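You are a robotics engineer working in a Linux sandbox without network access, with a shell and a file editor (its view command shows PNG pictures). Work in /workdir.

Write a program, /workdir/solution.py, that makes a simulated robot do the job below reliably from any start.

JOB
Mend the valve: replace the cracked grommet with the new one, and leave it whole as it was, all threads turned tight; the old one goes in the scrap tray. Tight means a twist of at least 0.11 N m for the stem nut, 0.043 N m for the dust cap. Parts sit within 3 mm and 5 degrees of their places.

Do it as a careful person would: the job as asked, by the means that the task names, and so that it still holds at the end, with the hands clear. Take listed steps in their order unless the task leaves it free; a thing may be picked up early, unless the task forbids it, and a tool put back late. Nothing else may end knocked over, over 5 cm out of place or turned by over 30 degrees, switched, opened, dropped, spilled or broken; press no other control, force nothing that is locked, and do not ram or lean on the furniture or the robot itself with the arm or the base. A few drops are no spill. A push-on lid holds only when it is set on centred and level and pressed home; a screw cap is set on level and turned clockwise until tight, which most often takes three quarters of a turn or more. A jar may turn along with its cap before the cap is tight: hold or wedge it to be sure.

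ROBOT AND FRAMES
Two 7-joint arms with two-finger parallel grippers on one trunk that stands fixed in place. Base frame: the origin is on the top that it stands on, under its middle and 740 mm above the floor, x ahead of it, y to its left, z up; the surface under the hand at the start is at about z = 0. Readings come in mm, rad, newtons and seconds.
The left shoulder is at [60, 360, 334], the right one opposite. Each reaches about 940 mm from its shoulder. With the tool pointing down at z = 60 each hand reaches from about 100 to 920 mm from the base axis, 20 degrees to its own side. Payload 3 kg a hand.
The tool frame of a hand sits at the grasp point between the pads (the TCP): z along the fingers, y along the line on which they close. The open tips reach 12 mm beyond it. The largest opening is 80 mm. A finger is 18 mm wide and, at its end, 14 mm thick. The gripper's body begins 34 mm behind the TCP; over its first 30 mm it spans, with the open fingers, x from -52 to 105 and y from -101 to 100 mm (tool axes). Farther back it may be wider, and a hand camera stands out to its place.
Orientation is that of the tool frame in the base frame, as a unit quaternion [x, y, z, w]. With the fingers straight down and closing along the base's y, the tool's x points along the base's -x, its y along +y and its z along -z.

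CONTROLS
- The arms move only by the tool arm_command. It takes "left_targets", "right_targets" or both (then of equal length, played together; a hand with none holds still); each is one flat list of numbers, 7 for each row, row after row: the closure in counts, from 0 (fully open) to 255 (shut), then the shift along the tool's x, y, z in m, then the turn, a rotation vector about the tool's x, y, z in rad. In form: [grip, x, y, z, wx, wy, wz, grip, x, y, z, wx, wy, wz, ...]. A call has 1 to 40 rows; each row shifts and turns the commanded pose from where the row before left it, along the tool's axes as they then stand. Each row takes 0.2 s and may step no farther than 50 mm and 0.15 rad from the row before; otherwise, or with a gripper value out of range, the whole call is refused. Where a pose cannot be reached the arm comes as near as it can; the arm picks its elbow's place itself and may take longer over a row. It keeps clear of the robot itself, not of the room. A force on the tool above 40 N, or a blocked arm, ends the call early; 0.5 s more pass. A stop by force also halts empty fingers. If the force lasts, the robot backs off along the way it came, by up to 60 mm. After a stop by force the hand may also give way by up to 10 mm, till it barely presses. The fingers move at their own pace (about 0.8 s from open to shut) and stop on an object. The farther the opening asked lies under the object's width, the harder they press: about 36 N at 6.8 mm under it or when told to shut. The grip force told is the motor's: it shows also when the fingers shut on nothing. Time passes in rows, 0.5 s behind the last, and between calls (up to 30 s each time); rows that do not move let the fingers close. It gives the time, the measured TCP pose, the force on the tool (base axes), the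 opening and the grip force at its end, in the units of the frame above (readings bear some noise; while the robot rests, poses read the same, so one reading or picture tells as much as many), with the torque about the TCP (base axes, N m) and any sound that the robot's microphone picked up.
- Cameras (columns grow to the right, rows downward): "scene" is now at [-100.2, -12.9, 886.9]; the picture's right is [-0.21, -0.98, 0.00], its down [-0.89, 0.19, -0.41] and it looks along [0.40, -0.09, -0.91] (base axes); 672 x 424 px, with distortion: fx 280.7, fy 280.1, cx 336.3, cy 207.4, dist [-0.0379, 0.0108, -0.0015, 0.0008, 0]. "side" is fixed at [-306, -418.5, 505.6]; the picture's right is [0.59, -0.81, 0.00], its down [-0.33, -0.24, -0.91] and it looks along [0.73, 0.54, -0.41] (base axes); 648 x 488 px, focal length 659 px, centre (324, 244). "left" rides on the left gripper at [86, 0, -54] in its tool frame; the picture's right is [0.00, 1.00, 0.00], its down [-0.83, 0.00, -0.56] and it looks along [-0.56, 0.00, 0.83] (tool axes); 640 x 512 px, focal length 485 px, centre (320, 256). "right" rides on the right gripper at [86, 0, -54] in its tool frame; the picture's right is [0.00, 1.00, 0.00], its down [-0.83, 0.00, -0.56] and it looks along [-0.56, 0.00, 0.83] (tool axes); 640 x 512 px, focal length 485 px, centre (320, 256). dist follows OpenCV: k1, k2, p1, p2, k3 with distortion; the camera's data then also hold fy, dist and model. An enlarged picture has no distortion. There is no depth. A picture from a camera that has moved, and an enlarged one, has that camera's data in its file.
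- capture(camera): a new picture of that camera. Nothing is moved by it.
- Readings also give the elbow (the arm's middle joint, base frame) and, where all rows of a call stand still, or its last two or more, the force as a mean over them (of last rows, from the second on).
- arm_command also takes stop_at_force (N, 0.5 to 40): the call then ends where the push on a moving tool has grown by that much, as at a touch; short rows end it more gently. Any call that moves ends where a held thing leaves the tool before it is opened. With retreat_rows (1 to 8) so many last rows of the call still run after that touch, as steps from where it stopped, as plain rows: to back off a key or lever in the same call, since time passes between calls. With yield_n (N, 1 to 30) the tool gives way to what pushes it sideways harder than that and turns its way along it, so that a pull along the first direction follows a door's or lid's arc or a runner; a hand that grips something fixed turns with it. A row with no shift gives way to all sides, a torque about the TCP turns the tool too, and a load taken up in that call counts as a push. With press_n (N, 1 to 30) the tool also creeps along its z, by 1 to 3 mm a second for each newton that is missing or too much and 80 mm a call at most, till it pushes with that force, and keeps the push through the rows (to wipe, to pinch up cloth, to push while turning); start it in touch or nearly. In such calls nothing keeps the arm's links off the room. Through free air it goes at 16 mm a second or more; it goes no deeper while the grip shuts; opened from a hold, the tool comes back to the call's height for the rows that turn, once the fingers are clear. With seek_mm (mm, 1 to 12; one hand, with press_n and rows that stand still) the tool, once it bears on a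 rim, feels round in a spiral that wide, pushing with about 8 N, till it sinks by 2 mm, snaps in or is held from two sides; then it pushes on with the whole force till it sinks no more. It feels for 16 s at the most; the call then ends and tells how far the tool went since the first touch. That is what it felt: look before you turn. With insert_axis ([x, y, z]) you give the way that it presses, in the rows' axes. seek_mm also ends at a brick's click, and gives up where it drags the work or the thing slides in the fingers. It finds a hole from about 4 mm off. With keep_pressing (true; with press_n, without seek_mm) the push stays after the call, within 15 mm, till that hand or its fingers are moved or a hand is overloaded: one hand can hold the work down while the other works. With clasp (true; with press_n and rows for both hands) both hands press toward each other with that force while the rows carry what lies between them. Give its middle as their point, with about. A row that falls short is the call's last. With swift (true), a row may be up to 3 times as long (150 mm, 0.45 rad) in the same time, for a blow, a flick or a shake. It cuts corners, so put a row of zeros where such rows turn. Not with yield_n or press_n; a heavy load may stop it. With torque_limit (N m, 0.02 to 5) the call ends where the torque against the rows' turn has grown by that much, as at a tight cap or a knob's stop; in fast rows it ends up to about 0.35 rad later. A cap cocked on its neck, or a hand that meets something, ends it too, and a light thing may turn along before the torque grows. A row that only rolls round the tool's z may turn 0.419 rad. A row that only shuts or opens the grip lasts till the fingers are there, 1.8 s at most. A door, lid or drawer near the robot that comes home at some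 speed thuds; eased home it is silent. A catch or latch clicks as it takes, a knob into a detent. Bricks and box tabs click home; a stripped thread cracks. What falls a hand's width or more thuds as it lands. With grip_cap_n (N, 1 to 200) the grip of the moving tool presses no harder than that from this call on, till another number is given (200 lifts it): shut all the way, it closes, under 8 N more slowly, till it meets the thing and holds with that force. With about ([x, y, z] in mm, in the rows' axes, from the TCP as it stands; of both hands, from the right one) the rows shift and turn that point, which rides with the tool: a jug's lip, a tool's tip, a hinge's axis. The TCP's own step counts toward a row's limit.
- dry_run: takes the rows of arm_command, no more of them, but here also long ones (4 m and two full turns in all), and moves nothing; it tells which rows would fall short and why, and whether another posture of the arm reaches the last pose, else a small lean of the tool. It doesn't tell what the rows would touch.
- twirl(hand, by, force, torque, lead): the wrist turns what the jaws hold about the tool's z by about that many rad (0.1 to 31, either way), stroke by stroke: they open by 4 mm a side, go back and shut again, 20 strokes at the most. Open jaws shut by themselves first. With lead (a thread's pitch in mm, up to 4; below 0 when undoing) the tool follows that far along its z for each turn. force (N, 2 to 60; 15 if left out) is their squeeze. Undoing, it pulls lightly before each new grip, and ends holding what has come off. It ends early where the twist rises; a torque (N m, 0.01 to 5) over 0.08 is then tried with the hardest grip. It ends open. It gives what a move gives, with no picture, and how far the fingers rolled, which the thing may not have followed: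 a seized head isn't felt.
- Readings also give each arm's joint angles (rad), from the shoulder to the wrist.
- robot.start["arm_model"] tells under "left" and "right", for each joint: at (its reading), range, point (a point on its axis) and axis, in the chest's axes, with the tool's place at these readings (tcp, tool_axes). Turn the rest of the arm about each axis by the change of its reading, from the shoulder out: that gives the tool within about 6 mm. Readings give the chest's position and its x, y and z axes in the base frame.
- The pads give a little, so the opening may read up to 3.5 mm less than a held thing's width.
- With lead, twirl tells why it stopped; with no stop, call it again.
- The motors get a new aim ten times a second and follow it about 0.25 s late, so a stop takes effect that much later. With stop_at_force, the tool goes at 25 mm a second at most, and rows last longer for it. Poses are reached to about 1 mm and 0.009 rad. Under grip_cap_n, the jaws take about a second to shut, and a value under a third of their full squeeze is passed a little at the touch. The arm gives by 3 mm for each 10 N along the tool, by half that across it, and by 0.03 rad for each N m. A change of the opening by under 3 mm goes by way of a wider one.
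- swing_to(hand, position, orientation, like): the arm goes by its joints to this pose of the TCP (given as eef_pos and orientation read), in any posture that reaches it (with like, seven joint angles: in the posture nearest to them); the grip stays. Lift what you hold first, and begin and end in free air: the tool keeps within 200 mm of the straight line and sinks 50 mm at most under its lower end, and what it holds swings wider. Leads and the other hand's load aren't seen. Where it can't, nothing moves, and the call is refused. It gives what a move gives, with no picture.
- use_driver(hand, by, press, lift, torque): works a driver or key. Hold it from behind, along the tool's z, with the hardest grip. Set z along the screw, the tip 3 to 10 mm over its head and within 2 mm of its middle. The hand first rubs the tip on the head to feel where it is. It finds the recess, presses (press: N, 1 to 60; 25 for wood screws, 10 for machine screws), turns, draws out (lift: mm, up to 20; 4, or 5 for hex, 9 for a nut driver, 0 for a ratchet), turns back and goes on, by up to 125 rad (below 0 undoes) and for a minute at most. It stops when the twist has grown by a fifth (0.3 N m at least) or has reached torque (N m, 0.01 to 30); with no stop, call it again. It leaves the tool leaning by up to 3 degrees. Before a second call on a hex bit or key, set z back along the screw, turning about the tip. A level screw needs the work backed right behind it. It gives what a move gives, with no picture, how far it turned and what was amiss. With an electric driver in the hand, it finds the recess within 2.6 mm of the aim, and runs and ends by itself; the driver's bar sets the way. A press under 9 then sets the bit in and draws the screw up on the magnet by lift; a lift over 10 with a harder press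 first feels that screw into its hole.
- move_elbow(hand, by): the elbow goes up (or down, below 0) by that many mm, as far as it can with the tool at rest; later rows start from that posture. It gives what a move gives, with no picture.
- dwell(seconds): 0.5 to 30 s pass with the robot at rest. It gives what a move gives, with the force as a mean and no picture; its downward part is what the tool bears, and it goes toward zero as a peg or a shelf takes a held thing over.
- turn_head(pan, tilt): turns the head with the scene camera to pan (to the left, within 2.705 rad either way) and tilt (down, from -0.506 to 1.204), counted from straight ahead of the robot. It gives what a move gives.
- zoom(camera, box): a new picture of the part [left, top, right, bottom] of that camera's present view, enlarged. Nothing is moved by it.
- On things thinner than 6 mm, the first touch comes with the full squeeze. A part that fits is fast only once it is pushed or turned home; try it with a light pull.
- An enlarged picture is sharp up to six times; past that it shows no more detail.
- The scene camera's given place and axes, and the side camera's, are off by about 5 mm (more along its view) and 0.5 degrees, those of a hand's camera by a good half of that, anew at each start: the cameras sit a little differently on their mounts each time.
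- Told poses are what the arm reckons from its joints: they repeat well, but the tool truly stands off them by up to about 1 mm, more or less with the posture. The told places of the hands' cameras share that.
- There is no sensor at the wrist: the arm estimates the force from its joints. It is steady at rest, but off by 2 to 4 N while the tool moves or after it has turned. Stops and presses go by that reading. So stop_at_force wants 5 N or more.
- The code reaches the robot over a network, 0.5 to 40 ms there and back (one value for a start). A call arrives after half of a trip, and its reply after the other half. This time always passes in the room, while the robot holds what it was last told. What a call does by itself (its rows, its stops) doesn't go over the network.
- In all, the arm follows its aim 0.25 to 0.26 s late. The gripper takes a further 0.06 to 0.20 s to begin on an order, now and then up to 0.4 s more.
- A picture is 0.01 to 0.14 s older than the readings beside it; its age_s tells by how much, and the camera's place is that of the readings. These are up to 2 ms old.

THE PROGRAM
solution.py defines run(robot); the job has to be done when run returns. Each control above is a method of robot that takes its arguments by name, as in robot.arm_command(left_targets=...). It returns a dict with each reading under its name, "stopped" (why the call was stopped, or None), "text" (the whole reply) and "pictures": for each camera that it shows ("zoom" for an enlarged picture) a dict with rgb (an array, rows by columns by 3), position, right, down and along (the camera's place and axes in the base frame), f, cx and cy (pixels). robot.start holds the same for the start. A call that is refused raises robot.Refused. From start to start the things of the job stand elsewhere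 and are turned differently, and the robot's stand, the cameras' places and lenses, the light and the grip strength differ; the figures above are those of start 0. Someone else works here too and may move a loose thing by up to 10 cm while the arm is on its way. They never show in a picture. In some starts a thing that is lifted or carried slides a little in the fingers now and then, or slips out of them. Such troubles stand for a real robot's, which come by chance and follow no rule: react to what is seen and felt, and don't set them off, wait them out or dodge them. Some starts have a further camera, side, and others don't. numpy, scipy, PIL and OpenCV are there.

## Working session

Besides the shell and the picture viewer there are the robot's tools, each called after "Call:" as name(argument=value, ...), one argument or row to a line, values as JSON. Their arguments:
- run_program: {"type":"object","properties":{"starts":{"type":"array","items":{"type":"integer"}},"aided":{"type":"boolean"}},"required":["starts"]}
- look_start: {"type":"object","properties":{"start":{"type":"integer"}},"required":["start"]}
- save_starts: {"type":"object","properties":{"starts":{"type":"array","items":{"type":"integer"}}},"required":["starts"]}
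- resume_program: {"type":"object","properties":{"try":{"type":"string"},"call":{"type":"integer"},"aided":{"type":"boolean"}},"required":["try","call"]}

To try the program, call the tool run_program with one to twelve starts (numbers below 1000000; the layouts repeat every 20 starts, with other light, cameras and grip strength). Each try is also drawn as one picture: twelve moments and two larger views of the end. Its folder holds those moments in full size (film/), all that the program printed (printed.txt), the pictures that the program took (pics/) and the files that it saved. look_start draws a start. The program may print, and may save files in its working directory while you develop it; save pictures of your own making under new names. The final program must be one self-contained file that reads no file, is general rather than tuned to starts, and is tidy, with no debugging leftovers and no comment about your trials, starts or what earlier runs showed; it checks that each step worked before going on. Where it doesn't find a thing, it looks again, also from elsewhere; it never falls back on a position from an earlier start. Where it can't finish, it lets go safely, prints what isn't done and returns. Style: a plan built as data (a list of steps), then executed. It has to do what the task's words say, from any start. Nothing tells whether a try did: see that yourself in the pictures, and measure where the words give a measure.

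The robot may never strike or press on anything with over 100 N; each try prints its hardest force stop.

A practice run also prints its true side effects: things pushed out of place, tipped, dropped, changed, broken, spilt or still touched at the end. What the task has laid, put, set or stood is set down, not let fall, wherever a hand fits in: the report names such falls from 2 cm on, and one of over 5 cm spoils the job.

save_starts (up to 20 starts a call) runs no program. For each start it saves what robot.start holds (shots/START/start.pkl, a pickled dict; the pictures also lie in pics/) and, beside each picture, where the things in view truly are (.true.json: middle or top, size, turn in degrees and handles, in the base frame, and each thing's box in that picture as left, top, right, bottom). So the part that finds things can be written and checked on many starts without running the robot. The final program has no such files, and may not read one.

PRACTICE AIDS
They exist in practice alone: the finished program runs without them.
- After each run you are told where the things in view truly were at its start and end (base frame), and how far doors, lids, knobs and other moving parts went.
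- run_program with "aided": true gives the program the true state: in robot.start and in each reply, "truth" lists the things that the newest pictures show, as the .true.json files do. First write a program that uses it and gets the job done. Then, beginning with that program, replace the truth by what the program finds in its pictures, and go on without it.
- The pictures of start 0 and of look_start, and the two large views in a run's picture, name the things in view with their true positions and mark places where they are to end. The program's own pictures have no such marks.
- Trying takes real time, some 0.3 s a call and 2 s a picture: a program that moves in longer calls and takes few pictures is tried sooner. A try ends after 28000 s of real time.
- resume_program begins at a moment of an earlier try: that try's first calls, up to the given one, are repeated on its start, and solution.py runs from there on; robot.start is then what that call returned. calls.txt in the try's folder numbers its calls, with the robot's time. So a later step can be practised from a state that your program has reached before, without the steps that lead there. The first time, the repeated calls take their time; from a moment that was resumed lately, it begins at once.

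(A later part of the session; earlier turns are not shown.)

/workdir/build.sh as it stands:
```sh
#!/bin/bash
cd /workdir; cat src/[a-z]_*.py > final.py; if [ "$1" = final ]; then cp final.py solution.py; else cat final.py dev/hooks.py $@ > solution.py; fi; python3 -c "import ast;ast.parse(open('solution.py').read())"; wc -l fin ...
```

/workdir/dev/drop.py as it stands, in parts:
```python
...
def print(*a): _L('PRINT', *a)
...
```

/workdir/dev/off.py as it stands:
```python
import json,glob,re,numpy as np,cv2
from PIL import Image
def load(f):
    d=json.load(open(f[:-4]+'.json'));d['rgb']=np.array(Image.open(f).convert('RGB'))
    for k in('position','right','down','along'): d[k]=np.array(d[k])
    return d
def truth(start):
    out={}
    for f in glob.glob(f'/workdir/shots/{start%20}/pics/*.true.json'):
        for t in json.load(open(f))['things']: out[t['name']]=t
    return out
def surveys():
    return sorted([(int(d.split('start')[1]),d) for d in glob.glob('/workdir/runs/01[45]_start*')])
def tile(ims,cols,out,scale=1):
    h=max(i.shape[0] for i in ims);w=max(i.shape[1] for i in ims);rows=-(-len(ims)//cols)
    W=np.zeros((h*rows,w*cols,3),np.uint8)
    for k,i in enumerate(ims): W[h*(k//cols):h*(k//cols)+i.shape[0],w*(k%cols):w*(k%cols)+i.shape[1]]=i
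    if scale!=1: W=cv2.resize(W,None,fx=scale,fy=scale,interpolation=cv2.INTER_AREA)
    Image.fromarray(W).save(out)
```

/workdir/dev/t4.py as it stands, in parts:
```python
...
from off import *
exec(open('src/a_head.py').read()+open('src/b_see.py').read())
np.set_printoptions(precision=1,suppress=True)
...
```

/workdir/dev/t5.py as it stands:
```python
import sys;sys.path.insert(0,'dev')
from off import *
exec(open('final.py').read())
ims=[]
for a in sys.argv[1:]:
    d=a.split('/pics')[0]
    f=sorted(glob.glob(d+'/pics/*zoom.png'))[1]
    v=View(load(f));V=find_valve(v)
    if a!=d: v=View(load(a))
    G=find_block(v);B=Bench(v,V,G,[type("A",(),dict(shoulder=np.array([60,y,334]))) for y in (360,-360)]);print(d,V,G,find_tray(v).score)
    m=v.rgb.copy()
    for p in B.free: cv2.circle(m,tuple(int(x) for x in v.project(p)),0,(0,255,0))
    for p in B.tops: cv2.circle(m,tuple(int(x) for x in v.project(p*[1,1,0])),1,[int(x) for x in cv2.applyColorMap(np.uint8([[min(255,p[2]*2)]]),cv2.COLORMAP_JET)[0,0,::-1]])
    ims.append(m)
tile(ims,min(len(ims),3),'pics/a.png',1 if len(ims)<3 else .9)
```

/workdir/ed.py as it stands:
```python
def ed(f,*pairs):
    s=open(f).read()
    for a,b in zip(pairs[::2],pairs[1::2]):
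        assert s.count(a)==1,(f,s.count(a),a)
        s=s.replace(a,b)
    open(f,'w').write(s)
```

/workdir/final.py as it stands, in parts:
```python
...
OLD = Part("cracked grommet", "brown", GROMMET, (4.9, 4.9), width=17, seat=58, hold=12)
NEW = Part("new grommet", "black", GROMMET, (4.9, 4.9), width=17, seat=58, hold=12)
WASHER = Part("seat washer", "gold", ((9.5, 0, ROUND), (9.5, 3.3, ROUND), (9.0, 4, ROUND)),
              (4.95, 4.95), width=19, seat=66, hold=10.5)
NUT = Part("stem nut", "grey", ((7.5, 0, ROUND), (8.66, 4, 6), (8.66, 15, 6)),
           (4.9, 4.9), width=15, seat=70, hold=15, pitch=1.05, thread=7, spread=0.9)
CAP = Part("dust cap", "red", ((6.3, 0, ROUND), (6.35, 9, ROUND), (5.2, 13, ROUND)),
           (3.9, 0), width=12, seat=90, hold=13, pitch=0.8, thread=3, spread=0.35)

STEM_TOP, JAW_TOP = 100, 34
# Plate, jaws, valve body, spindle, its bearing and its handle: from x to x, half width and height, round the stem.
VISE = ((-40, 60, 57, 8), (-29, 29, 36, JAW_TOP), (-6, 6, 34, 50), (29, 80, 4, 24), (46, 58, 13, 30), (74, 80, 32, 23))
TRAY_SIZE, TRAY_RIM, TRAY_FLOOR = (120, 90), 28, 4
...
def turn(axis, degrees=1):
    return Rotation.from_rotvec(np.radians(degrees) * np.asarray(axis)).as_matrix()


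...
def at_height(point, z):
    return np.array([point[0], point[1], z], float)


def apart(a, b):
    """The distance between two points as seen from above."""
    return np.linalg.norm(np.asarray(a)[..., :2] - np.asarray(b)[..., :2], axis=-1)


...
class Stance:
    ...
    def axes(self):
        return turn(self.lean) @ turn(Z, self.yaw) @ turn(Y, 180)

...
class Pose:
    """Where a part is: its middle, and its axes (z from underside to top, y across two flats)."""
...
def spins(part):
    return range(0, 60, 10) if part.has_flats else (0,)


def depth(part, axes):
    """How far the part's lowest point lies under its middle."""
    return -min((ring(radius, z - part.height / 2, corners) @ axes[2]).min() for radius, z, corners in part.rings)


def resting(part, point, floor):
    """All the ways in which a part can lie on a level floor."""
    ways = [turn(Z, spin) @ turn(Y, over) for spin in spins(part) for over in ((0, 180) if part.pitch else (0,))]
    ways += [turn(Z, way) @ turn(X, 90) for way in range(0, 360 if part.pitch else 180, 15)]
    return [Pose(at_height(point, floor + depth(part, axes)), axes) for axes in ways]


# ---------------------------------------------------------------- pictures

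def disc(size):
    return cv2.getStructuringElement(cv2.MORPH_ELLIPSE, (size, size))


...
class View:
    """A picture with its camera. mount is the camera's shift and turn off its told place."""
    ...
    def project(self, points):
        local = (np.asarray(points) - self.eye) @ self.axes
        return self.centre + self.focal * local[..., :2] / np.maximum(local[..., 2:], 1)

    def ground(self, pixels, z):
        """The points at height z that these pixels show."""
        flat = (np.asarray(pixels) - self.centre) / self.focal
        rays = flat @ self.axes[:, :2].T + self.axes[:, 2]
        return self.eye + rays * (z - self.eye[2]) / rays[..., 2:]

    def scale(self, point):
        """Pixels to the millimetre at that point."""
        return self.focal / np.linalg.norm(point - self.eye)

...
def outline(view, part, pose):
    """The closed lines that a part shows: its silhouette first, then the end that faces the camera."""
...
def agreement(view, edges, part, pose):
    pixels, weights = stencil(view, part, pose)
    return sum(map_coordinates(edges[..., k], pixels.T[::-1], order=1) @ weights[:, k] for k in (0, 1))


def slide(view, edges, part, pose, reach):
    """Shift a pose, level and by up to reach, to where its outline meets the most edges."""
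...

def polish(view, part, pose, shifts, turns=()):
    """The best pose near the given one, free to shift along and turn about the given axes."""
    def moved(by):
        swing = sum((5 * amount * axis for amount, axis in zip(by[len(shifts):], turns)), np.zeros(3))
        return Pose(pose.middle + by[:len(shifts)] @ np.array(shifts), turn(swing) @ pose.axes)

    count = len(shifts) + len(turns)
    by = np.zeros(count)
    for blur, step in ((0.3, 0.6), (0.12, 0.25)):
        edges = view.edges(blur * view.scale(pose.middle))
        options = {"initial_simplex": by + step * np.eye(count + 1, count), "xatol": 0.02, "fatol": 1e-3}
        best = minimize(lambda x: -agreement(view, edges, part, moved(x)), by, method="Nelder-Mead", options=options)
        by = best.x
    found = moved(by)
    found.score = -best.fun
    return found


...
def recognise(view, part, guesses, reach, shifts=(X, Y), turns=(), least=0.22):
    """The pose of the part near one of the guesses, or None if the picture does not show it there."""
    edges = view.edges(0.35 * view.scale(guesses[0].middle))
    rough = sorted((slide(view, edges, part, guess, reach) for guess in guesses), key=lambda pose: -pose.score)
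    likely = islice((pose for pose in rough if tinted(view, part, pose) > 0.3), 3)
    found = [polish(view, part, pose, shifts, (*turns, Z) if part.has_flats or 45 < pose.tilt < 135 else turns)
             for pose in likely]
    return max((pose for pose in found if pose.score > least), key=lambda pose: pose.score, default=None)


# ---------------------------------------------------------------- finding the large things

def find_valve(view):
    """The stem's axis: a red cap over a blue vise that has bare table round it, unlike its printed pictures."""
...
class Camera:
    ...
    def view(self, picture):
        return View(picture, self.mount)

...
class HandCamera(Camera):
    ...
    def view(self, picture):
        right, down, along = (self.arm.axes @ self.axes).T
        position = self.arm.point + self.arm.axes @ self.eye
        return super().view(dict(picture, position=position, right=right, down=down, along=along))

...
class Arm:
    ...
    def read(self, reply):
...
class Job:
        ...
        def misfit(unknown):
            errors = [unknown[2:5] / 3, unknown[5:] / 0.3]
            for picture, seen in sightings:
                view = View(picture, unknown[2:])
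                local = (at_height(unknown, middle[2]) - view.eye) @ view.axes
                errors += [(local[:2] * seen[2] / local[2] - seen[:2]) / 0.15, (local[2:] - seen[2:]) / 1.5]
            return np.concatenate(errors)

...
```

View /workdir/pics/a.png

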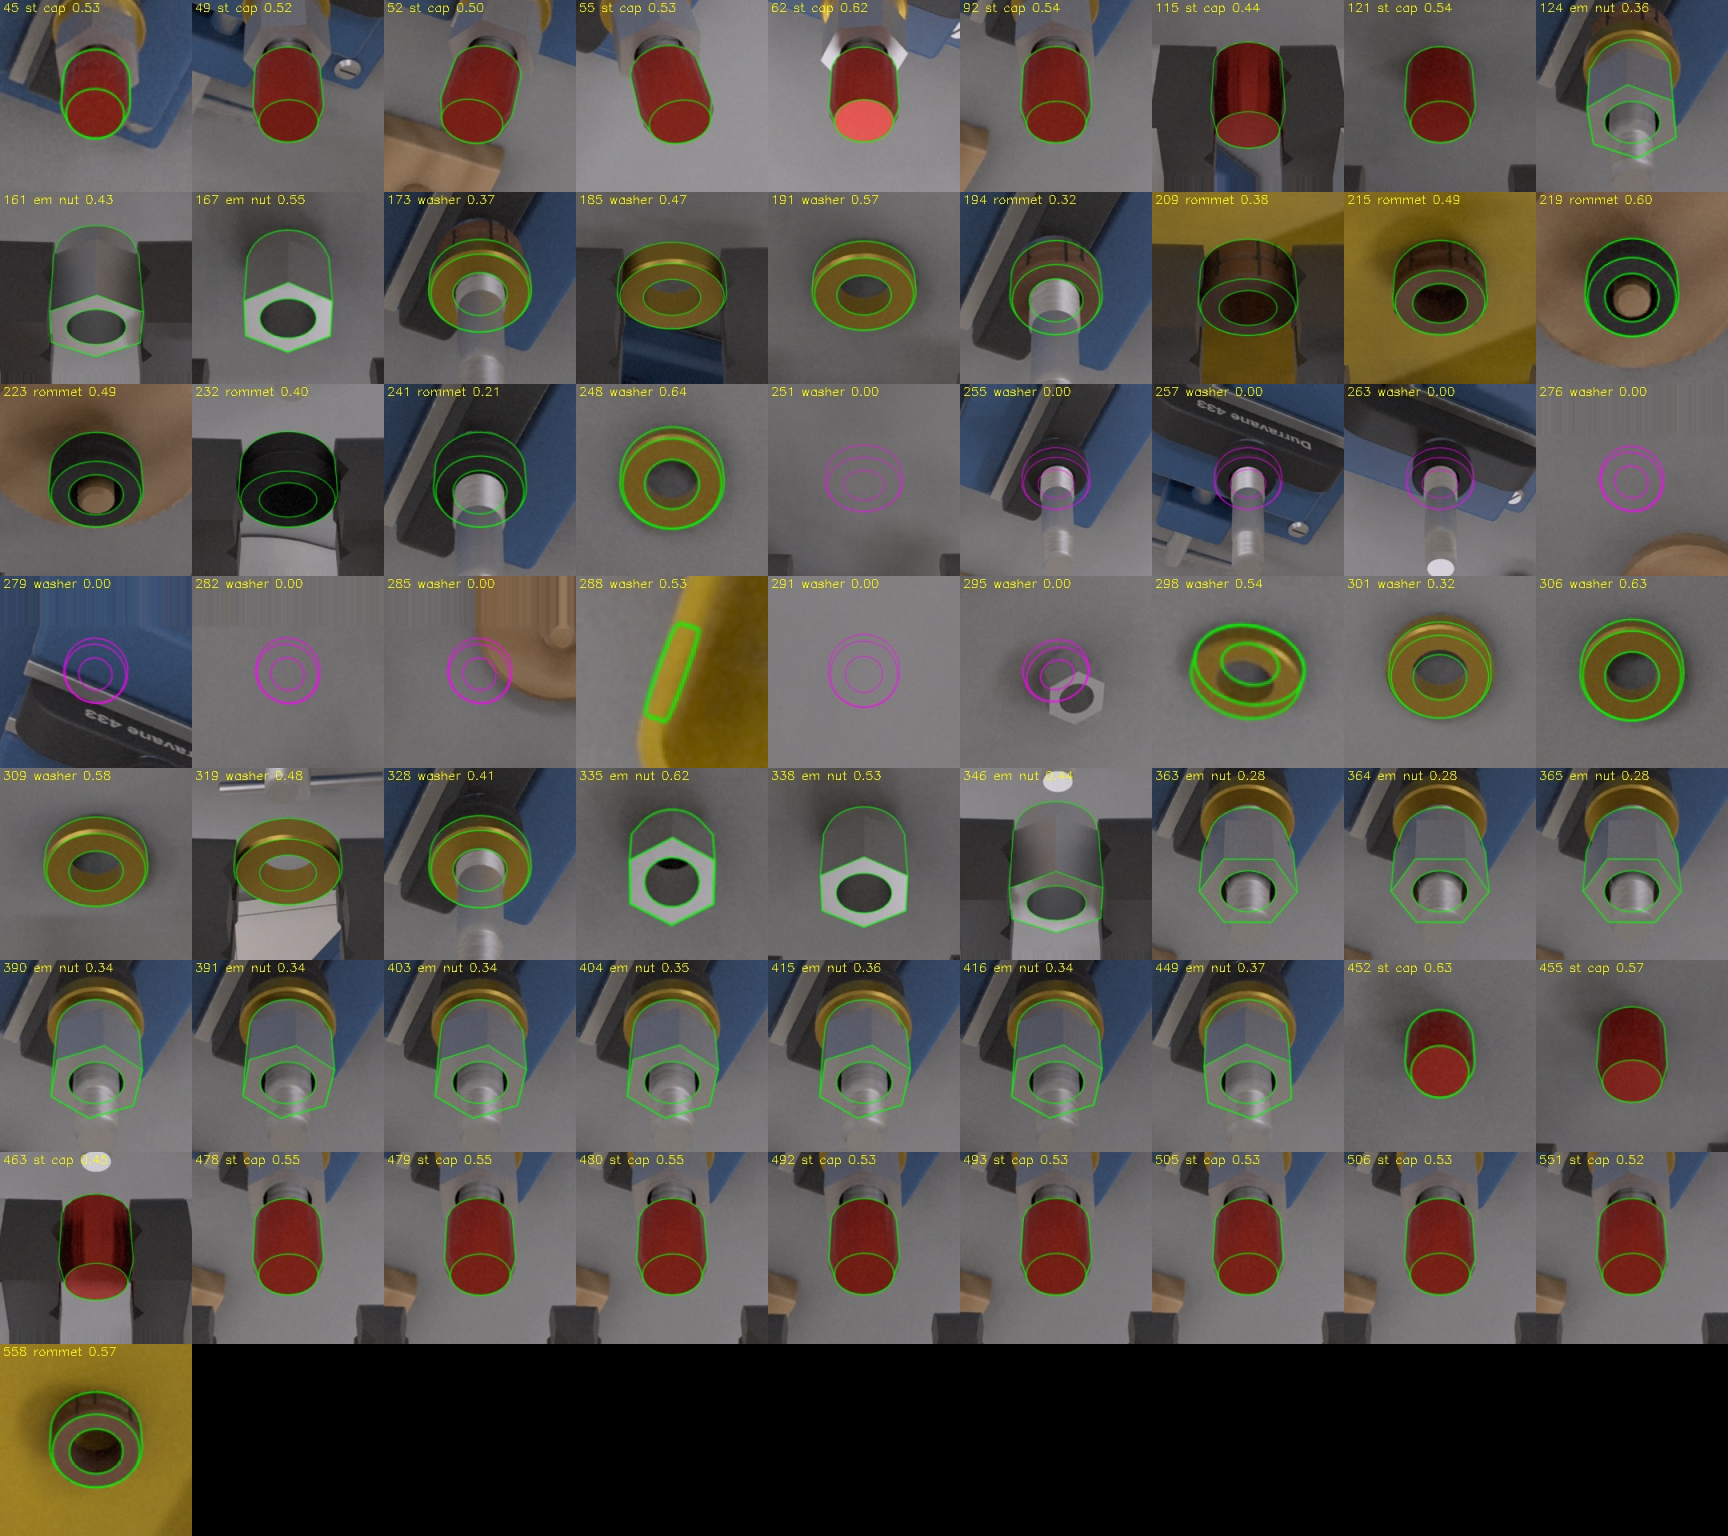

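```bash
cd /workdir && python3 - <<'P'
import pickle,glob,json
for f in sorted(glob.glob('shots/2??/start.pkl'),key=lambda f:int(f.split('/')[1])%20):
    s=pickle.load(open(f,'rb'));t=json.load(open(f.replace('start.pkl','pics/000_scene.true.json')))
    t=t if isinstance(t,list) else t.get('things',t)
    print(f.split('/')[1],s['left_eef_pos'],s['right_eef_pos'],[x.get('centre') for x in t if x['name'] in('dust cap','leaflet')])
P
```

```text
202 [468.5, 472.5, 316.2] [484.5, 24.8, 330.3] [[200.0, 150.0, 97.0], [429.0, 261.0, 133.0]]
222 [370.4, 413.8, 288.9] [484.5, 7.9, 291.7] [[200.0, 150.0, 97.0], [429.0, 261.0, 133.0]]
225 [570.1, 215.5, 376.4] [574.5, -305.3, 319.1] [[200.0, 50.0, 97.0], [406.0, 152.0, 133.0]]
205 [522.6, 200.8, 282.9] [562.1, -277.5, 351.1] [[200.0, 50.0, 97.0], [406.0, 152.0, 133.0]]
226 [586.4, 113.5, 339.0] [464.8, -311.5, 297.3] [[250.0, 0.0, 97.0], [420.0, 113.0, 133.0]]
206 [563.8, 105.3, 307.7] [440.8, -402.0, 332.7] [[250.0, 0.0, 97.0], [420.0, 113.0, 133.0]]
246 [483.3, 42.5, 372.4] [490.5, -480.1, 367.6] [[250.0, 0.0, 97.0], [420.0, 113.0, 133.0]]
266 [483.0, 43.9, 376.1] [523.4, -405.6, 388.9] [[250.0, 0.0, 97.0], [420.0, 112.0, 133.0]]
229 [512.9, 359.7, 337.7] [554.6, -75.1, 309.4] [[200.0, 100.0, 97.0], [397.0, 226.0, 133.0]]
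209 [466.1, 349.7, 288.9] [463.3, -142.9, 331.2] [[200.0, 100.0, 97.0], [397.0, 226.0, 133.0]]
210 [589.5, 147.4, 319.0] [577.0, -302.9, 366.2] [[200.0, 50.0, 97.0], [473.0, 88.0, 133.0]]
234 [416.5, 527.0, 371.2] [476.7, 89.4, 379.0] [[200.0, 200.0, 97.0], [440.0, 270.0, 133.0]]
214 [404.6, 553.2, 298.3] [543.5, 54.7, 335.9] [[200.0, 200.0, 97.0], [440.0, 270.0, 133.0]]
256 [626.2, 142.4, 373.6] [441.4, -344.2, 356.6] [[250.0, 0.0, 97.0], [538.0, -25.0, 133.0]]
236 [574.5, 114.0, 379.2] [454.7, -338.9, 299.7] [[250.0, 0.0, 97.0], [538.0, -25.0, 133.0]]
216 [607.5, 110.4, 376.8] [479.0, -449.2, 294.9] [[250.0, 0.0, 97.0], [538.0, -25.0, 133.0]]
277 [390.4, 530.1, 315.2] [484.9, 16.6, 301.6] [[150.0, 200.0, 97.0], [407.0, 139.0, 133.0]]
217 [459.1, 490.2, 378.6] [483.8, 36.8, 306.9] [[150.0, 200.0, 97.0], [407.0, 139.0, 133.0]]
237 [355.5, 516.4, 296.2] [482.5, 52.1, 346.6] [[150.0, 200.0, 97.0], [407.0, 139.0, 133.0]]
257 [415.2, 527.5, 372.6] [515.7, 79.1, 338.0] [[150.0, 200.0, 97.0], [407.0, 139.0, 133.0]]
```

```bash
cd /workdir && sed -n 358,382p runs/028_start107/log.txt | cut -c1-260; sed -n 270,280p runs/028_start107/calls.txt
```

```text
    > look_round
      #264 r t300 n11 [300.3 199.8 379.1] [-155.9    0.1    0. ] w 39.3 ff 0.1 F [-1  0  0] T -0.14 q3 0.2 q4 1.75   
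      #265 r t305 n23 [ 429.5 -500.6  380.8] [24.2  0.2 -0.1] w 39.3 ff 0.1 F [-5  6  0] T -0.32 q3 -0.3 q4 2.44   
    < look_round list
    > identify seat washer [181.21 230.47   8.  ]
      > go_to_see seat washer [181.21 230.47   8.  ]
        > roomiest seat washer generator
        < roomiest [[158.42 220.21 128.  ] yaw 24 lean [-0.  0.  0.]]
        > untwist
        #268 r t310 n20 [157.6 220.6 381.4] [24.1  0.2 -0.4] w 39.3 ff 0.2 F [-6  6  0] T -0.38 q3 1.1 q4 1.81   
        > untwist
        #269 r t311 n7 [158.8 221.8 331.9] [24.1 -0.4  0. ] w 39.3 ff 0.1 F [-5  4  1] T -0.41 q3 1.1 q4 1.91   
        !! the right arm does not reach [158. 220. 128.]
      !! the right arm does not reach [158. 220. 128.]
    > identify seat washer [268.37  77.51   8.  ]
      > go_to_see seat washer [268.37  77.51   8.  ]
        > roomiest seat washer generator
        < roomiest [[245.55  67.29 128.  ] yaw 24 lean [-0.  0.  0.]]
        > untwist
        #271 r t312 n5 [246.   66.8 331.8] [24.2  0.   0.4] w 39.3 ff 0.0 F [-5  6 -2] T -0.25 q3 0.9 q4 2.33   
        > untwist
          SWING [-0.04  0.08  0.07  0.01 -0.12 -0.03  0.1 ] [0.3 0.2 0.1] None
          SWING [-0.05  0.04  0.07  0.   -0.09 -0.01  0.07] [-0.1  0.1  0.1] None
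          SWING [-0.04  0.02  0.06  0.   -0.08 -0.01  0.06] [0.2 0.1 0.2] None
        #275 r t317 n6 [245.   67.2 128. ] [24.1  0.4 -0. ] w 39.3 ff 0.0 F [-5  5  0] T -0.4 q3 0.2 q4 2.51   
270 310.7 s dry_run
271 312.2 s arm_command
272 313.3 s swing_to
273 314.4 s swing_to
274 315.6 s swing_to
275 317.3 s arm_command
276 317.3 s zoom
277 318.4 s dry_run
278 319.7 s arm_command
279 319.7 s zoom
280 321.2 s dry_run
```

```bash
cd /workdir && grep -n -B2 -A12 "no room for the hand at the cracked" runs/027_start22/log.txt | head -40 | cut -c1-200; ls runs/027_start22/pics/*.png | wc -l; for f in runs/027_start22/pics/*zoom.json; do python3 -c "
import json,sys;j=json.load(open('$f'))
if j['position'][2]>700: print('$f')"; done
```

```text
761-    > seize cracked grommet
762-      > roomiest cracked grommet list list list list list
763:        !! there is no room for the hand at the cracked grommet
764:      !! there is no room for the hand at the cracked grommet
765:    !! there is no room for the hand at the cracked grommet
766:  !! there is no room for the hand at the cracked grommet
767:PRINT lay the cracked grommet in the scrap tray: there is no room for the hand at the cracked grommet
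768-> regroup cracked grommet
769-  > empty_hand
770-    #449 r t567 n1 [247.4 -55.1 128.1] [114.1  -0.2  -0. ] w 26.8 ff 0.0 F [ 2 -1  0] T 0.27 q3 -0.1 q4 2.86   
771-  > search cracked grommet
772-    > see_on_stem cracked grommet 100
773-      > untwist
774-      #450 r t569 n6 [198.8 150.2 127.4] [124.5   0.5   0.2] w 26.8 ff 0.1 F [ 1 -3 -2] T 0.09 q3 -0.0 q4 2.29   
775-      > untwist
776-      REC 451 cracked grommet None true (238, -31, 4, -126, 0)
777-      > untwist
778-      #452 r t572 n12 [200.4 150.5 128.6] [34.6 -0.3  0.3] w 26.8 ff 0.0 F [ 0 -1  0] T -0.03 q3 -0.3 q4 2.30   
779-      > untwist
--
814-    > seize cracked grommet
815-      > roomiest cracked grommet list list list list list
816:        !! there is no room for the hand at the cracked grommet
817:      !! there is no room for the hand at the cracked grommet
818:    !! there is no room for the hand at the cracked grommet
819:  !! there is no room for the hand at the cracked grommet
820:PRINT lay the cracked grommet in the scrap tray: there is no room for the hand at the cracked grommet
821-> regroup cracked grommet
822-  > empty_hand
823-    #471 r t602 n1 [247.1 -55.6 128.7] [114.2  -0.    0.2] w 36.7 ff 0.2 F [ 2 -1 -1] T 0.22 q3 -0.1 q4 2.86   
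824-  > search cracked grommet
825-    > see_on_stem cracked grommet 100
826-      > untwist
827-      #472 r t604 n6 [199.9 151.2 128.3] [124.3   0.3  -0.2] w 36.7 ff 0.0 F [ 3 -1 -1] T -0.01 q3 -0.0 q4 2.29   
828-      > untwist
829-      REC 473 cracked grommet None true (238, -31, 4, -126, 0)
830-      > untwist
831-      #474 r t607 n12 [200.4 150.1 128.9] [34.3 -0.2  0.3] w 36.7 ff 0.0 F [-1 -1 -1] T 0.11 q3 -0.3 q4 2.30   
832-      > untwist
--
94
runs/027_start22/pics/007_zoom.json
runs/027_start22/pics/013_zoom.json
runs/027_start22/pics/144_zoom.json
runs/027_start22/pics/251_zoom.json
runs/027_start22/pics/350_zoom.json
runs/027_start22/pics/377_zoom.json
runs/027_start22/pics/481_zoom.json
runs/027_start22/pics/504_zoom.json
runs/027_start22/pics/527_zoom.json
runs/027_start22/pics/550_zoom.json
```

```bash
cd /workdir && python3 dev/t5.py runs/027_start22/pics/481_zoom.png runs/027_start22/pics/350_zoom.png
```

```text
runs/027_start22 [199.73050924 148.03420463  96.5       ] [166.05590551  31.75464265  10.        ] 0.9889600118001302
runs/027_start22 [199.73050924 148.03420463  96.5       ] [166.04688847  31.57623471  10.        ] 0.9885809580485027
```

View /workdir/pics/a.png

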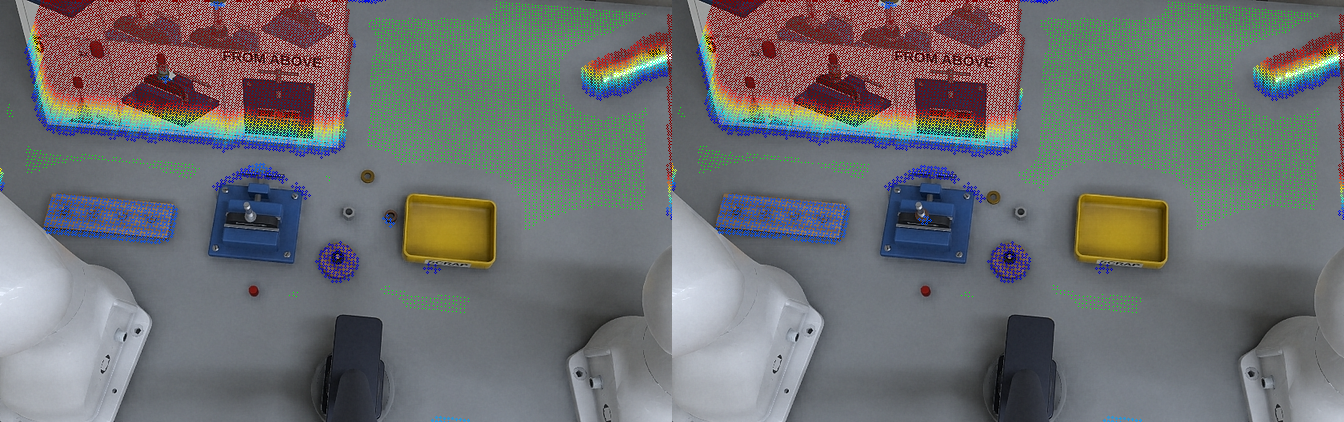

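```bash
cd /workdir && cat dev/off.py | head -30; grep -n -A14 "> identify" runs/027_start27/log.txt | grep -E "REC.*washer" | head -4 | cut -c1-150; grep -n -E "REC.*nut" runs/027_start26/log.txt | head -12 | cut -c1-150; python3 - <<'P'
import pickle,glob
for d,lo,hi in(('runs/027_start26',20,34),('runs/027_start27',30,46)):
    for f in sorted(glob.glob(d+'/fit_*.pkl'))[lo:hi]:
        p=pickle.load(open(f,'rb'));print(f[-12:],p['part'],p['point'].round(),p['truth'],round(p['picture']['f']))
P
```

```text
import json,glob,re,numpy as np,cv2
from PIL import Image
def load(f):
    d=json.load(open(f[:-4]+'.json'));d['rgb']=np.array(Image.open(f).convert('RGB'))
    for k in('position','right','down','along'): d[k]=np.array(d[k])
    return d
def truth(start):
    out={}
    for f in glob.glob(f'/workdir/shots/{start%20}/pics/*.true.json'):
        for t in json.load(open(f))['things']: out[t['name']]=t
    return out
def surveys():
    return sorted([(int(d.split('start')[1]),d) for d in glob.glob('/workdir/runs/01[45]_start*')])
def tile(ims,cols,out,scale=1):
    h=max(i.shape[0] for i in ims);w=max(i.shape[1] for i in ims);rows=-(-len(ims)//cols)
    W=np.zeros((h*rows,w*cols,3),np.uint8)
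    for k,i in enumerate(ims): W[h*(k//cols):h*(k//cols)+i.shape[0],w*(k%cols):w*(k%cols)+i.shape[1]]=i
    if scale!=1: W=cv2.resize(W,None,fx=scale,fy=scale,interpolation=cv2.INTER_AREA)
    Image.fromarray(W).save(out)
439-      REC 310 seat washer <[272.22 136.07   2.36] tilt 0.0 spin 0 s 0.31> true (270, 135, 7, 64, 142)
494-      REC 334 seat washer <[272.69 135.87   1.75] tilt 0.0 spin 0 s 0.32> true (270, 135, 7, 64, 142)
549-      REC 358 seat washer <[272.83 135.91   1.75] tilt 0.0 spin 0 s 0.31> true (270, 135, 7, 64, 142)
564-      REC 364 seat washer None true (270, 135, 7, 64, 142)
185:        REC 157 stem nut <[249.57  -0.37  77.58] tilt 0.0 spin 0 s 0.43> true (250, 0, 78, -90, 0)
232:      REC 194 stem nut None true (247, -2, 100, 97, 41)
233:      REC 194 stem nut <[154.85 -55.04  33.05] tilt 29.8 spin 30 s 0.23> true (247, -2, 100, 97, 41)
247:      REC 198 stem nut None true (247, -2, 100, 97, 41)
251:      REC 200 stem nut None true (247, -2, 100, 97, 41)
255:      REC 202 stem nut None true (247, -2, 100, 97, 41)
273:      REC 214 stem nut <[283.81  26.    44.57] tilt 90.0 spin -180 s 0.34> true (247, -2, 100, 97, 41)
282:      REC 219 stem nut None true (247, -2, 100, 97, 41)
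302:      REC 222 stem nut <[221.01  67.52  45.12] tilt 90.0 spin 1 s 0.35> true (247, -2, 100, 97, 41)
309:      REC 225 stem nut None true (247, -2, 100, 97, 41)
317:      REC 228 stem nut None true (247, -2, 100, 97, 41)
325:      REC 231 stem nut <[305.18 -56.05  21.6 ] tilt 90.0 spin -267 s 0.30> true (247, -2, 100, 97, 41)
/fit_021.pkl stem nut [250.  -1. 129.] (247, -2, 100, 97, 41) 1056
/fit_022.pkl stem nut [249.  -0. 129.] (247, -2, 100, 97, 41) 1056
/fit_023.pkl stem nut [250.  -0. 128.] (247, -2, 100, 97, 41) 1052
/fit_024.pkl stem nut [261.   7. 128.] (247, -2, 100, 97, 41) 828
/fit_025.pkl stem nut [300.  46. 128.] (247, -2, 100, 97, 41) 1411
/fit_026.pkl stem nut [172.  65. 128.] (247, -2, 100, 97, 41) 825
/fit_027.pkl stem nut [241.  51. 127.] (247, -2, 100, 97, 41) 1398
/fit_028.pkl stem nut [170. -66. 128.] (247, -2, 100, 97, 41) 828
/fit_029.pkl stem nut [270. -66. 128.] (247, -2, 100, 97, 41) 828
/fit_030.pkl stem nut [296. -33. 128.] (247, -2, 100, 97, 41) 1560
/fit_031.pkl stem nut [ 141. -126.  128.] (247, -2, 100, 97, 41) 828
/fit_032.pkl stem nut [142.  73. 128.] (247, -2, 100, 97, 41) 844
/fit_033.pkl stem nut [218.  -1. 128.] (247, -2, 100, 97, 41) 1582
/fit_034.pkl stem nut [105. -28. 128.] (247, -2, 100, 97, 41) 902
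/fit_031.pkl seat washer [195.  40.  35.] (270, 135, 7, 64, 142) 1070
/fit_032.pkl seat washer [195.  40.  35.] (270, 135, 7, 64, 142) 1070
/fit_033.pkl seat washer [299. 200. 128.] (270, 135, 7, 64, 142) 1070
/fit_034.pkl seat washer [300. 200. 128.] (270, 135, 7, 64, 142) 1074
/fit_035.pkl seat washer [300. 200. 129.] (270, 135, 7, 64, 142) 1074
/fit_036.pkl seat washer [245. 124. 128.] (270, 135, 7, 64, 142) 825
/fit_037.pkl seat washer [282. 114. 128.] (270, 135, 7, 64, 142) 1678
/fit_038.pkl seat washer [300. 200. 128.] (270, 135, 7, 64, 142) 1070
/fit_039.pkl seat washer [300. 201. 129.] (270, 135, 7, 64, 142) 1074
/fit_040.pkl seat washer [300. 200. 128.] (270, 135, 7, 64, 142) 1070
/fit_041.pkl seat washer [245. 124. 128.] (270, 135, 7, 64, 142) 825
/fit_042.pkl seat washer [283. 114. 128.] (270, 135, 7, 64, 142) 1687
/fit_043.pkl seat washer [300. 200. 128.] (270, 135, 7, 64, 142) 1070
/fit_044.pkl seat washer [300. 200. 128.] (270, 135, 7, 64, 142) 1070
/fit_045.pkl seat washer [300. 200. 128.] (270, 135, 7, 64, 142) 1074
/fit_046.pkl seat washer [245. 124. 128.] (270, 135, 7, 64, 142) 823
```

```bash
cd /workdir && cp -r src /tmp/src_028 && python3 - <<'P'
from ed import ed
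ed('src/a_head.py',
'STEM_TOP, JAW_TOP = 100, 34','STEM_TOP, JAW_TOP = 100, 38',
'''VISE = ((-40, 60, 57, 8), (-29, 29, 36, JAW_TOP), (-6, 6, 34, 50), (29, 80, 4, 24), (46, 58, 13, 30), (74, 80, 32, 23))''',
'''VISE = ((-40, 60, 57, 10), (-29, 29, 36, JAW_TOP), (-6, 6, 34, 50),
        (29, 80, 4, 26), (46, 58, 13, 32), (74, 80, 32, 25))''',
'''    return [Pose(at_height(point, floor + depth(part, axes)), axes) for axes in ways]
''','''    return [Pose(at_height(point, floor + depth(part, axes)), axes) for axes in ways]


def leaning(part, middle):
    """Ways in which a part can lean on something."""
    return [Pose(middle, turn(Z, way) @ turn(Y, tilt) @ turn(Z, spin)) for way in range(0, 360, 30)
            for tilt in ((30, 60, 120, 150) if part.pitch else (30, 60)) for spin in spins(part)[::2]]
''')
ed('src/b_see.py',
'''def polish(view, part, pose, shifts, turns=()):
    """The best pose near the given one, free to shift along and turn about the given axes."""''',
'''def polish(views, part, pose, shifts, turns=()):
    """The pose near the given one that fits all views best, free to shift along and turn about the given axes."""''',
'''    count = len(shifts) + len(turns)
''','''    def misfit(by, edges):
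        return -np.mean([agreement(view, each, part, moved(by)) for view, each in zip(views, edges)])

    count = len(shifts) + len(turns)
''',
'''        edges = view.edges(blur * view.scale(pose.middle))
        options''','''        edges = [view.edges(blur * view.scale(pose.middle)) for view in views]
        options''',
'''minimize(lambda x: -agreement(view, edges, part, moved(x)), by, method''','''minimize(misfit, by, (edges,), method''',
'polish(view, part, pose, shifts, (*turns','polish([view], part, pose, shifts, (*turns',
'''

# ---------------------------------------------------------------- finding the large things''','''

def triangulate(views, part, sightings):
    """The pose of a part that was sighted in two views, or None if they do not both show it well."""
    rays = np.array([sightings[0].middle - views[0].eye, views[1].eye - sightings[1].middle]).T
    middle = views[0].eye + rays[:, 0] * np.linalg.lstsq(rays, views[1].eye - views[0].eye, rcond=None)[0][0]
    edges = [view.edges(0.35 * view.scale(middle)) for view in views]

    def best(guesses, turns):
        guesses.sort(key=lambda pose: -sum(slide(*each, part, pose, 2).score for each in zip(views, edges)))
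        return max((polish(views, part, pose, (X, Y, Z), turns) for pose in guesses[:3]), key=lambda pose: pose.score)

    level = best([Pose(middle, pose.axes) for pose in resting(part, middle, 0)], (Z,))
    tilted = best(leaning(part, middle), (X, Y, Z))
    pose = tilted if tilted.score > level.score + 0.04 else level
    return pose if pose.score > 0.38 and pose.middle[2] > -3 else None


# ---------------------------------------------------------------- finding the large things''')
P
./build.sh; cat > dev/t9.py <<'P'
import sys,pickle,time;sys.path.insert(0,'dev')
from off import *
exec(open('final.py').read())
np.set_printoptions(precision=1,suppress=True)
PARTS={p.name:p for p in(OLD,NEW,WASHER,NUT,CAP)}
def ld(f):
    p=pickle.load(open(f,'rb'));return p,View(dict(p['picture'],rgb=cv2.imdecode(p['jpg'],1)),p['mount'])
def draw(view,part,p,t=''):
    im=(255*(view.rgb/255.)**.7).astype('u1')
    for q in outline(view,part,p): cv2.polylines(im,[np.int32(q*16)],True,(0,255,0),1,cv2.LINE_AA,4)
    h=int(20*view.scale(p.middle));im=cv2.resize(cv2.getRectSubPix(im,(2*h,2*h),tuple(float(x) for x in view.project(p.middle))),(160,160));cv2.putText(im,t,(2,12),0,.4,(255,255,0));return im
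ims=[]
for d in sys.argv[1:]:
    fs=sorted(glob.glob(d+'/fit_*.pkl'));seen=set()
    for a,b in zip(fs,fs[1:]):
        pa=pickle.load(open(a,'rb'));pb=pickle.load(open(b,'rb'))
        if not(pa['picture']['f']<950 and abs(pa['point'][2]-128)<3 and pb['picture']['f']>1250 and abs(pb['point'][2]-128)<3): continue
        key=(pa['part'],*np.round(pa['point']/20))
        if key in seen: continue
        seen.add(key)
        (pa,va),(pb,vb)=ld(a),ld(b);part=PARTS[pa['part']];V=pa['valve'];t=time.time()
        place=va.ground(va.size/2,8)
        spots=[place+[x,y,0] for x in(-36,0,36) for y in(-36,0,36)]
        g=[p for s in spots for fl in (1,12,JAW_TOP)[:2+(apart(s,V)<60)] for p in resting(part,s,fl)]
        if apart(place,V)<60: g+=resting(part,V,STEM_TOP-8)
        first=recognise(va,part,g,20,turns=(X,Y),least=.25)
        second=first and recognise(vb,part,resting(part,first.middle,first.middle[2]-depth(part,first.axes)),15,turns=(X,Y),least=.25)
        r=second and triangulate([va,vb],part,[first,second])
        print(a[9:-4],part.name,[x and round(x.score,2) for x in(first,second,r)],r and (r.middle,round(r.tilt)),pa['truth'],round(time.time()-t))
        if first: ims+=[draw(va,part,r or first,a[14:-4]),draw(vb,part,r or second or first,'ok' if r else 'no')]
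tile(ims,10,'pics/a.png')
P
python3 dev/t9.py runs/027_start2[0267] runs/028_start1?7 | sed 's/np.float64//g;s/array//'
```

```text
1286 final.py
start20/fit_015 stem nut [(0.36), (0.34), None] None (190, 80, 8, 90, 180) 7
start20/fit_017 stem nut [(0.63), (0.55), (0.51)] (([189.6,  79.4,   7.3]), 180) (190, 80, 8, 90, 180) 7
start20/fit_037 stem nut [(0.49), (0.53), (0.44)] (([174.5,  40.4,   6.8]), 180) (175, 41, 8, 1, 180) 6
start20/fit_054 stem nut [(0.31), (0.35), (0.4)] (([199.4, -20. ,   7.5]), 90) (200, -19, 8, -10, 90) 6
start20/fit_069 seat washer [(0.66), (0.62), (0.63)] (([ 58.1, 112.5,   2.4]), 0) (58, 113, 2, -136, 0) 3
start20/fit_098 seat washer [(0.69), (0.61), (0.65)] (([213.3, -20.5,   2.3]), 0) (213, -20, 2, -167, 0) 3
start20/fit_113 stem nut [(0.34), None, None] None (147, 38, 8, -109, 90) 4
start20/fit_115 stem nut [(0.52), (0.48), (0.44)] (([147.1,  37.7,   6.5]), 90) (147, 38, 8, -109, 90) 6
start20/fit_148 dust cap [(0.63), (0.59), (0.6)] (([164.8,  99.4,   5.8]), 0) (165, 100, 7, 92, 0) 4
start22/fit_012 dust cap [(0.62), (0.55), (0.59)] (([235. ,  24.4,   6.7]), 0) (235, 24, 7, -138, 0) 4
start22/fit_024 stem nut [(0.34), None, None] None (115, 81, 8, 28, 0) 4
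start22/fit_028 stem nut [(0.52), (0.53), (0.44)] (([115.4,  80.3,   6.9]), 0) (115, 81, 8, 28, 0) 7
start22/fit_040 seat washer [(0.63), (0.59), (0.59)] (([257.4,  65.5,   2.3]), 0) (257, 66, 2, -144, 0) 3
start22/fit_060 cracked grommet [(0.54), (0.45), (0.48)] (([238. , -31.4,   4.1]), 0) (238, -31, 4, -126, 0) 3
start26/fit_012 dust cap [(0.59), (0.65), (0.6)] (([163.6,  -2.8,   6.7]), 0) (164, -3, 7, -82, 0) 4
start26/fit_024 stem nut [(0.34), None, None] None (247, -2, 100, 97, 41) 5
start26/fit_026 stem nut [(0.32), None, None] None (247, -2, 100, 97, 41) 4
start26/fit_029 stem nut [(0.28), None, None] None (247, -2, 100, 97, 41) 5
start26/fit_032 stem nut [(0.33), None, None] None (247, -2, 100, 97, 41) 4
start26/fit_036 stem nut [(0.34), None, None] None (247, -2, 100, 97, 41) 5
start26/fit_039 stem nut [(0.34), None, None] None (247, -2, 100, 97, 41) 4
start26/fit_042 stem nut [(0.34), None, None] None (247, -2, 100, 97, 41) 4
start26/fit_046 stem nut [(0.35), None, None] None (247, -2, 100, 97, 41) 4
start26/fit_062 stem nut [(0.35), None, None] None (246, 1, 100, 75, 39) 5
start26/fit_070 stem nut [(0.27), None, None] None (246, 1, 100, 75, 39) 5
start26/fit_085 stem nut [(0.36), None, None] None (246, 1, 100, 75, 39) 5
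start26/fit_096 stem nut [(0.35), None, None] None (246, 1, 100, 75, 39) 4
start26/fit_098 stem nut [(0.36), None, None] None (246, 1, 100, 75, 39) 4
start26/fit_131 stem nut [(0.3), None, None] None (246, 1, 100, 75, 39) 4
start26/fit_136 stem nut [(0.37), (0.28), None] None (246, 1, 100, 75, 39) 6
start27/fit_012 dust cap [(0.61), (0.57), (0.61)] (([220. , 130.7,   5.6]), 0) (220, 131, 7, -118, 0) 4
start27/fit_024 stem nut [(0.52), (0.52), (0.4)] (([191.8,  89.6,   6.4]), 0) (192, 89, 8, 90, 0) 6
start27/fit_036 seat washer [(0.46), (0.47), (0.56)] (([270.5, 135.1,   5.6]), 35) (270, 135, 7, 64, 142) 3
start27/fit_050 seat washer [(0.64), (0.58), (0.54)] (([270.3, 134.9,   5.8]), 38) (270, 135, 7, 64, 142) 3
start27/fit_052 seat washer [(0.62), (0.41), (0.53)] (([270.3, 135. ,   6.3]), 36) (270, 135, 7, 64, 142) 3
start27/fit_056 seat washer [(0.48), None, None] None (270, 135, 7, 64, 142) 2
start27/fit_101 seat washer [(0.44), None, None] None (270, 135, 7, 64, 142) 2
start27/fit_105 seat washer [(0.32), None, None] None (270, 135, 7, 64, 142) 2
start27/fit_109 seat washer [(0.32), (0.33), None] None (270, 135, 7, 64, 142) 3
start107/fit_031 seat washer [(0.48), None, None] None None 2
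start107/fit_034 seat washer [(0.41), None, None] None None 2
start117/fit_027 seat washer [(0.66), (0.6), (0.62)] (([261.6, 219.7,   2.9]), 0) None 3
```

View /workdir/pics/a.png

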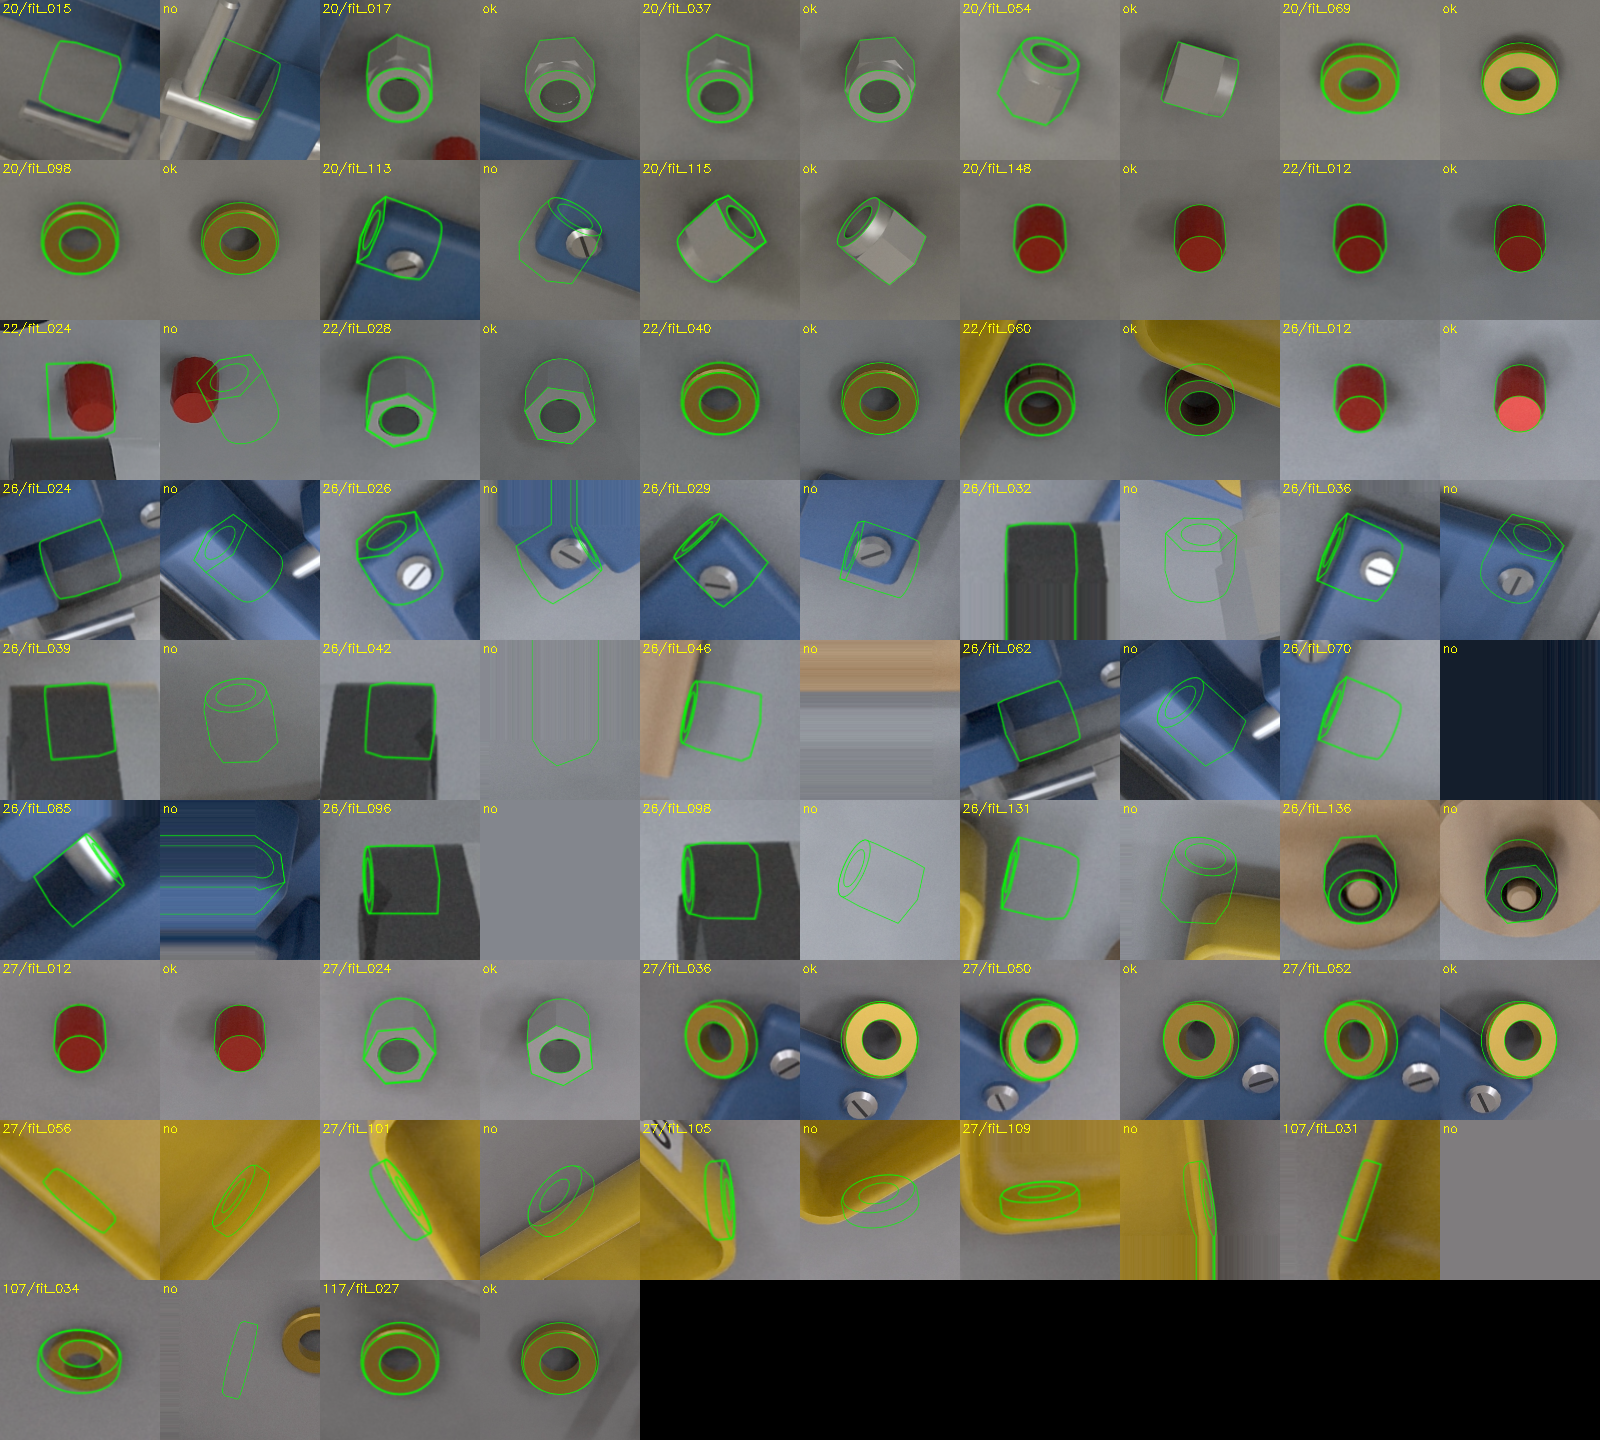

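```bash
cd /workdir && python3 - <<'P'
from ed import ed
ed('src/b_see.py',
'''        return max((polish(views, part, pose, (X, Y, Z), turns) for pose in guesses[:3]), key=lambda pose: pose.score)
''','''        pose = max((polish(views, part, pose, (X, Y, Z), turns) for pose in guesses[:3]), key=lambda pose: pose.score)
        return replace(pose, score=np.mean([polish([view], part, pose, (X, Y)).score for view in views]))
''','pose.score > 0.38','pose.score > 0.39')
P
./build.sh; sed -n '1,11p' dev/t9.py > dev/t10.py; cat >> dev/t10.py <<'P'
vs=[ld(f'runs/027_start26/fit_0{k}.pkl') for k in (21,22,23,33,24,27)];ims=[];part=NUT;S=[]
for p,v in vs:
    m=at_height(p['valve'],STEM_TOP);t=time.time()
    r=recognise(v,part,leaning(part,m),10,turns=(X,Y),least=.2);r2=recognise(v,part,resting(part,m,92),10,turns=(X,Y),least=.2);S.append(r)
    print([x and (x.middle,round(x.tilt),round(x.score,2)) for x in(r,r2)],time.time()-t);ims+=[draw(v,part,x) for x in(r,r2) if x]
for a,b in((0,1),(0,2),(3,5)):
    r=triangulate([vs[a][1],vs[b][1]],part,[S[a],S[b]]);print(r and (r.middle,r.tilt,r.score))
tile(ims,6,'pics/a.png')
P
python3 dev/t10.py | sed 's/np.float64//g;s/array//g'
```

```text
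1287 final.py
[(([246.9,  -2.6, 100. ]), 134, (0.35)), (([247. ,  -2.9,  99.5]), 70, (0.33))] 1.7013733386993408
[(([247.2,  -2.2, 100. ]), 49, (0.25)), None] 1.6843454837799072
[(([246.3,  -2.6, 100. ]), 40, (0.5)), None] 1.686249017715454
[None, None] 3.517367362976074
[(([246.5,  -2.6, 100. ]), 40, (0.54)), (([246.6,  -3.1,  99.5]), 26, (0.24))] 1.7520198822021484
[None, None] 3.206447124481201
None
(([246.4,  -2.6, 100. ]), (40.98241792105619), (0.42563369847706056))Traceback (most recent call last):
  File "/workdir/dev/t10.py", line 18, in <module>
    r=triangulate([vs[a][1],vs[b][1]],part,[S[a],S[b]]);print(r and (r.middle,r.tilt,r.score))
  File "<string>", line 346, in triangulate
AttributeError: 'NoneType' object has no attribute 'middle'
```

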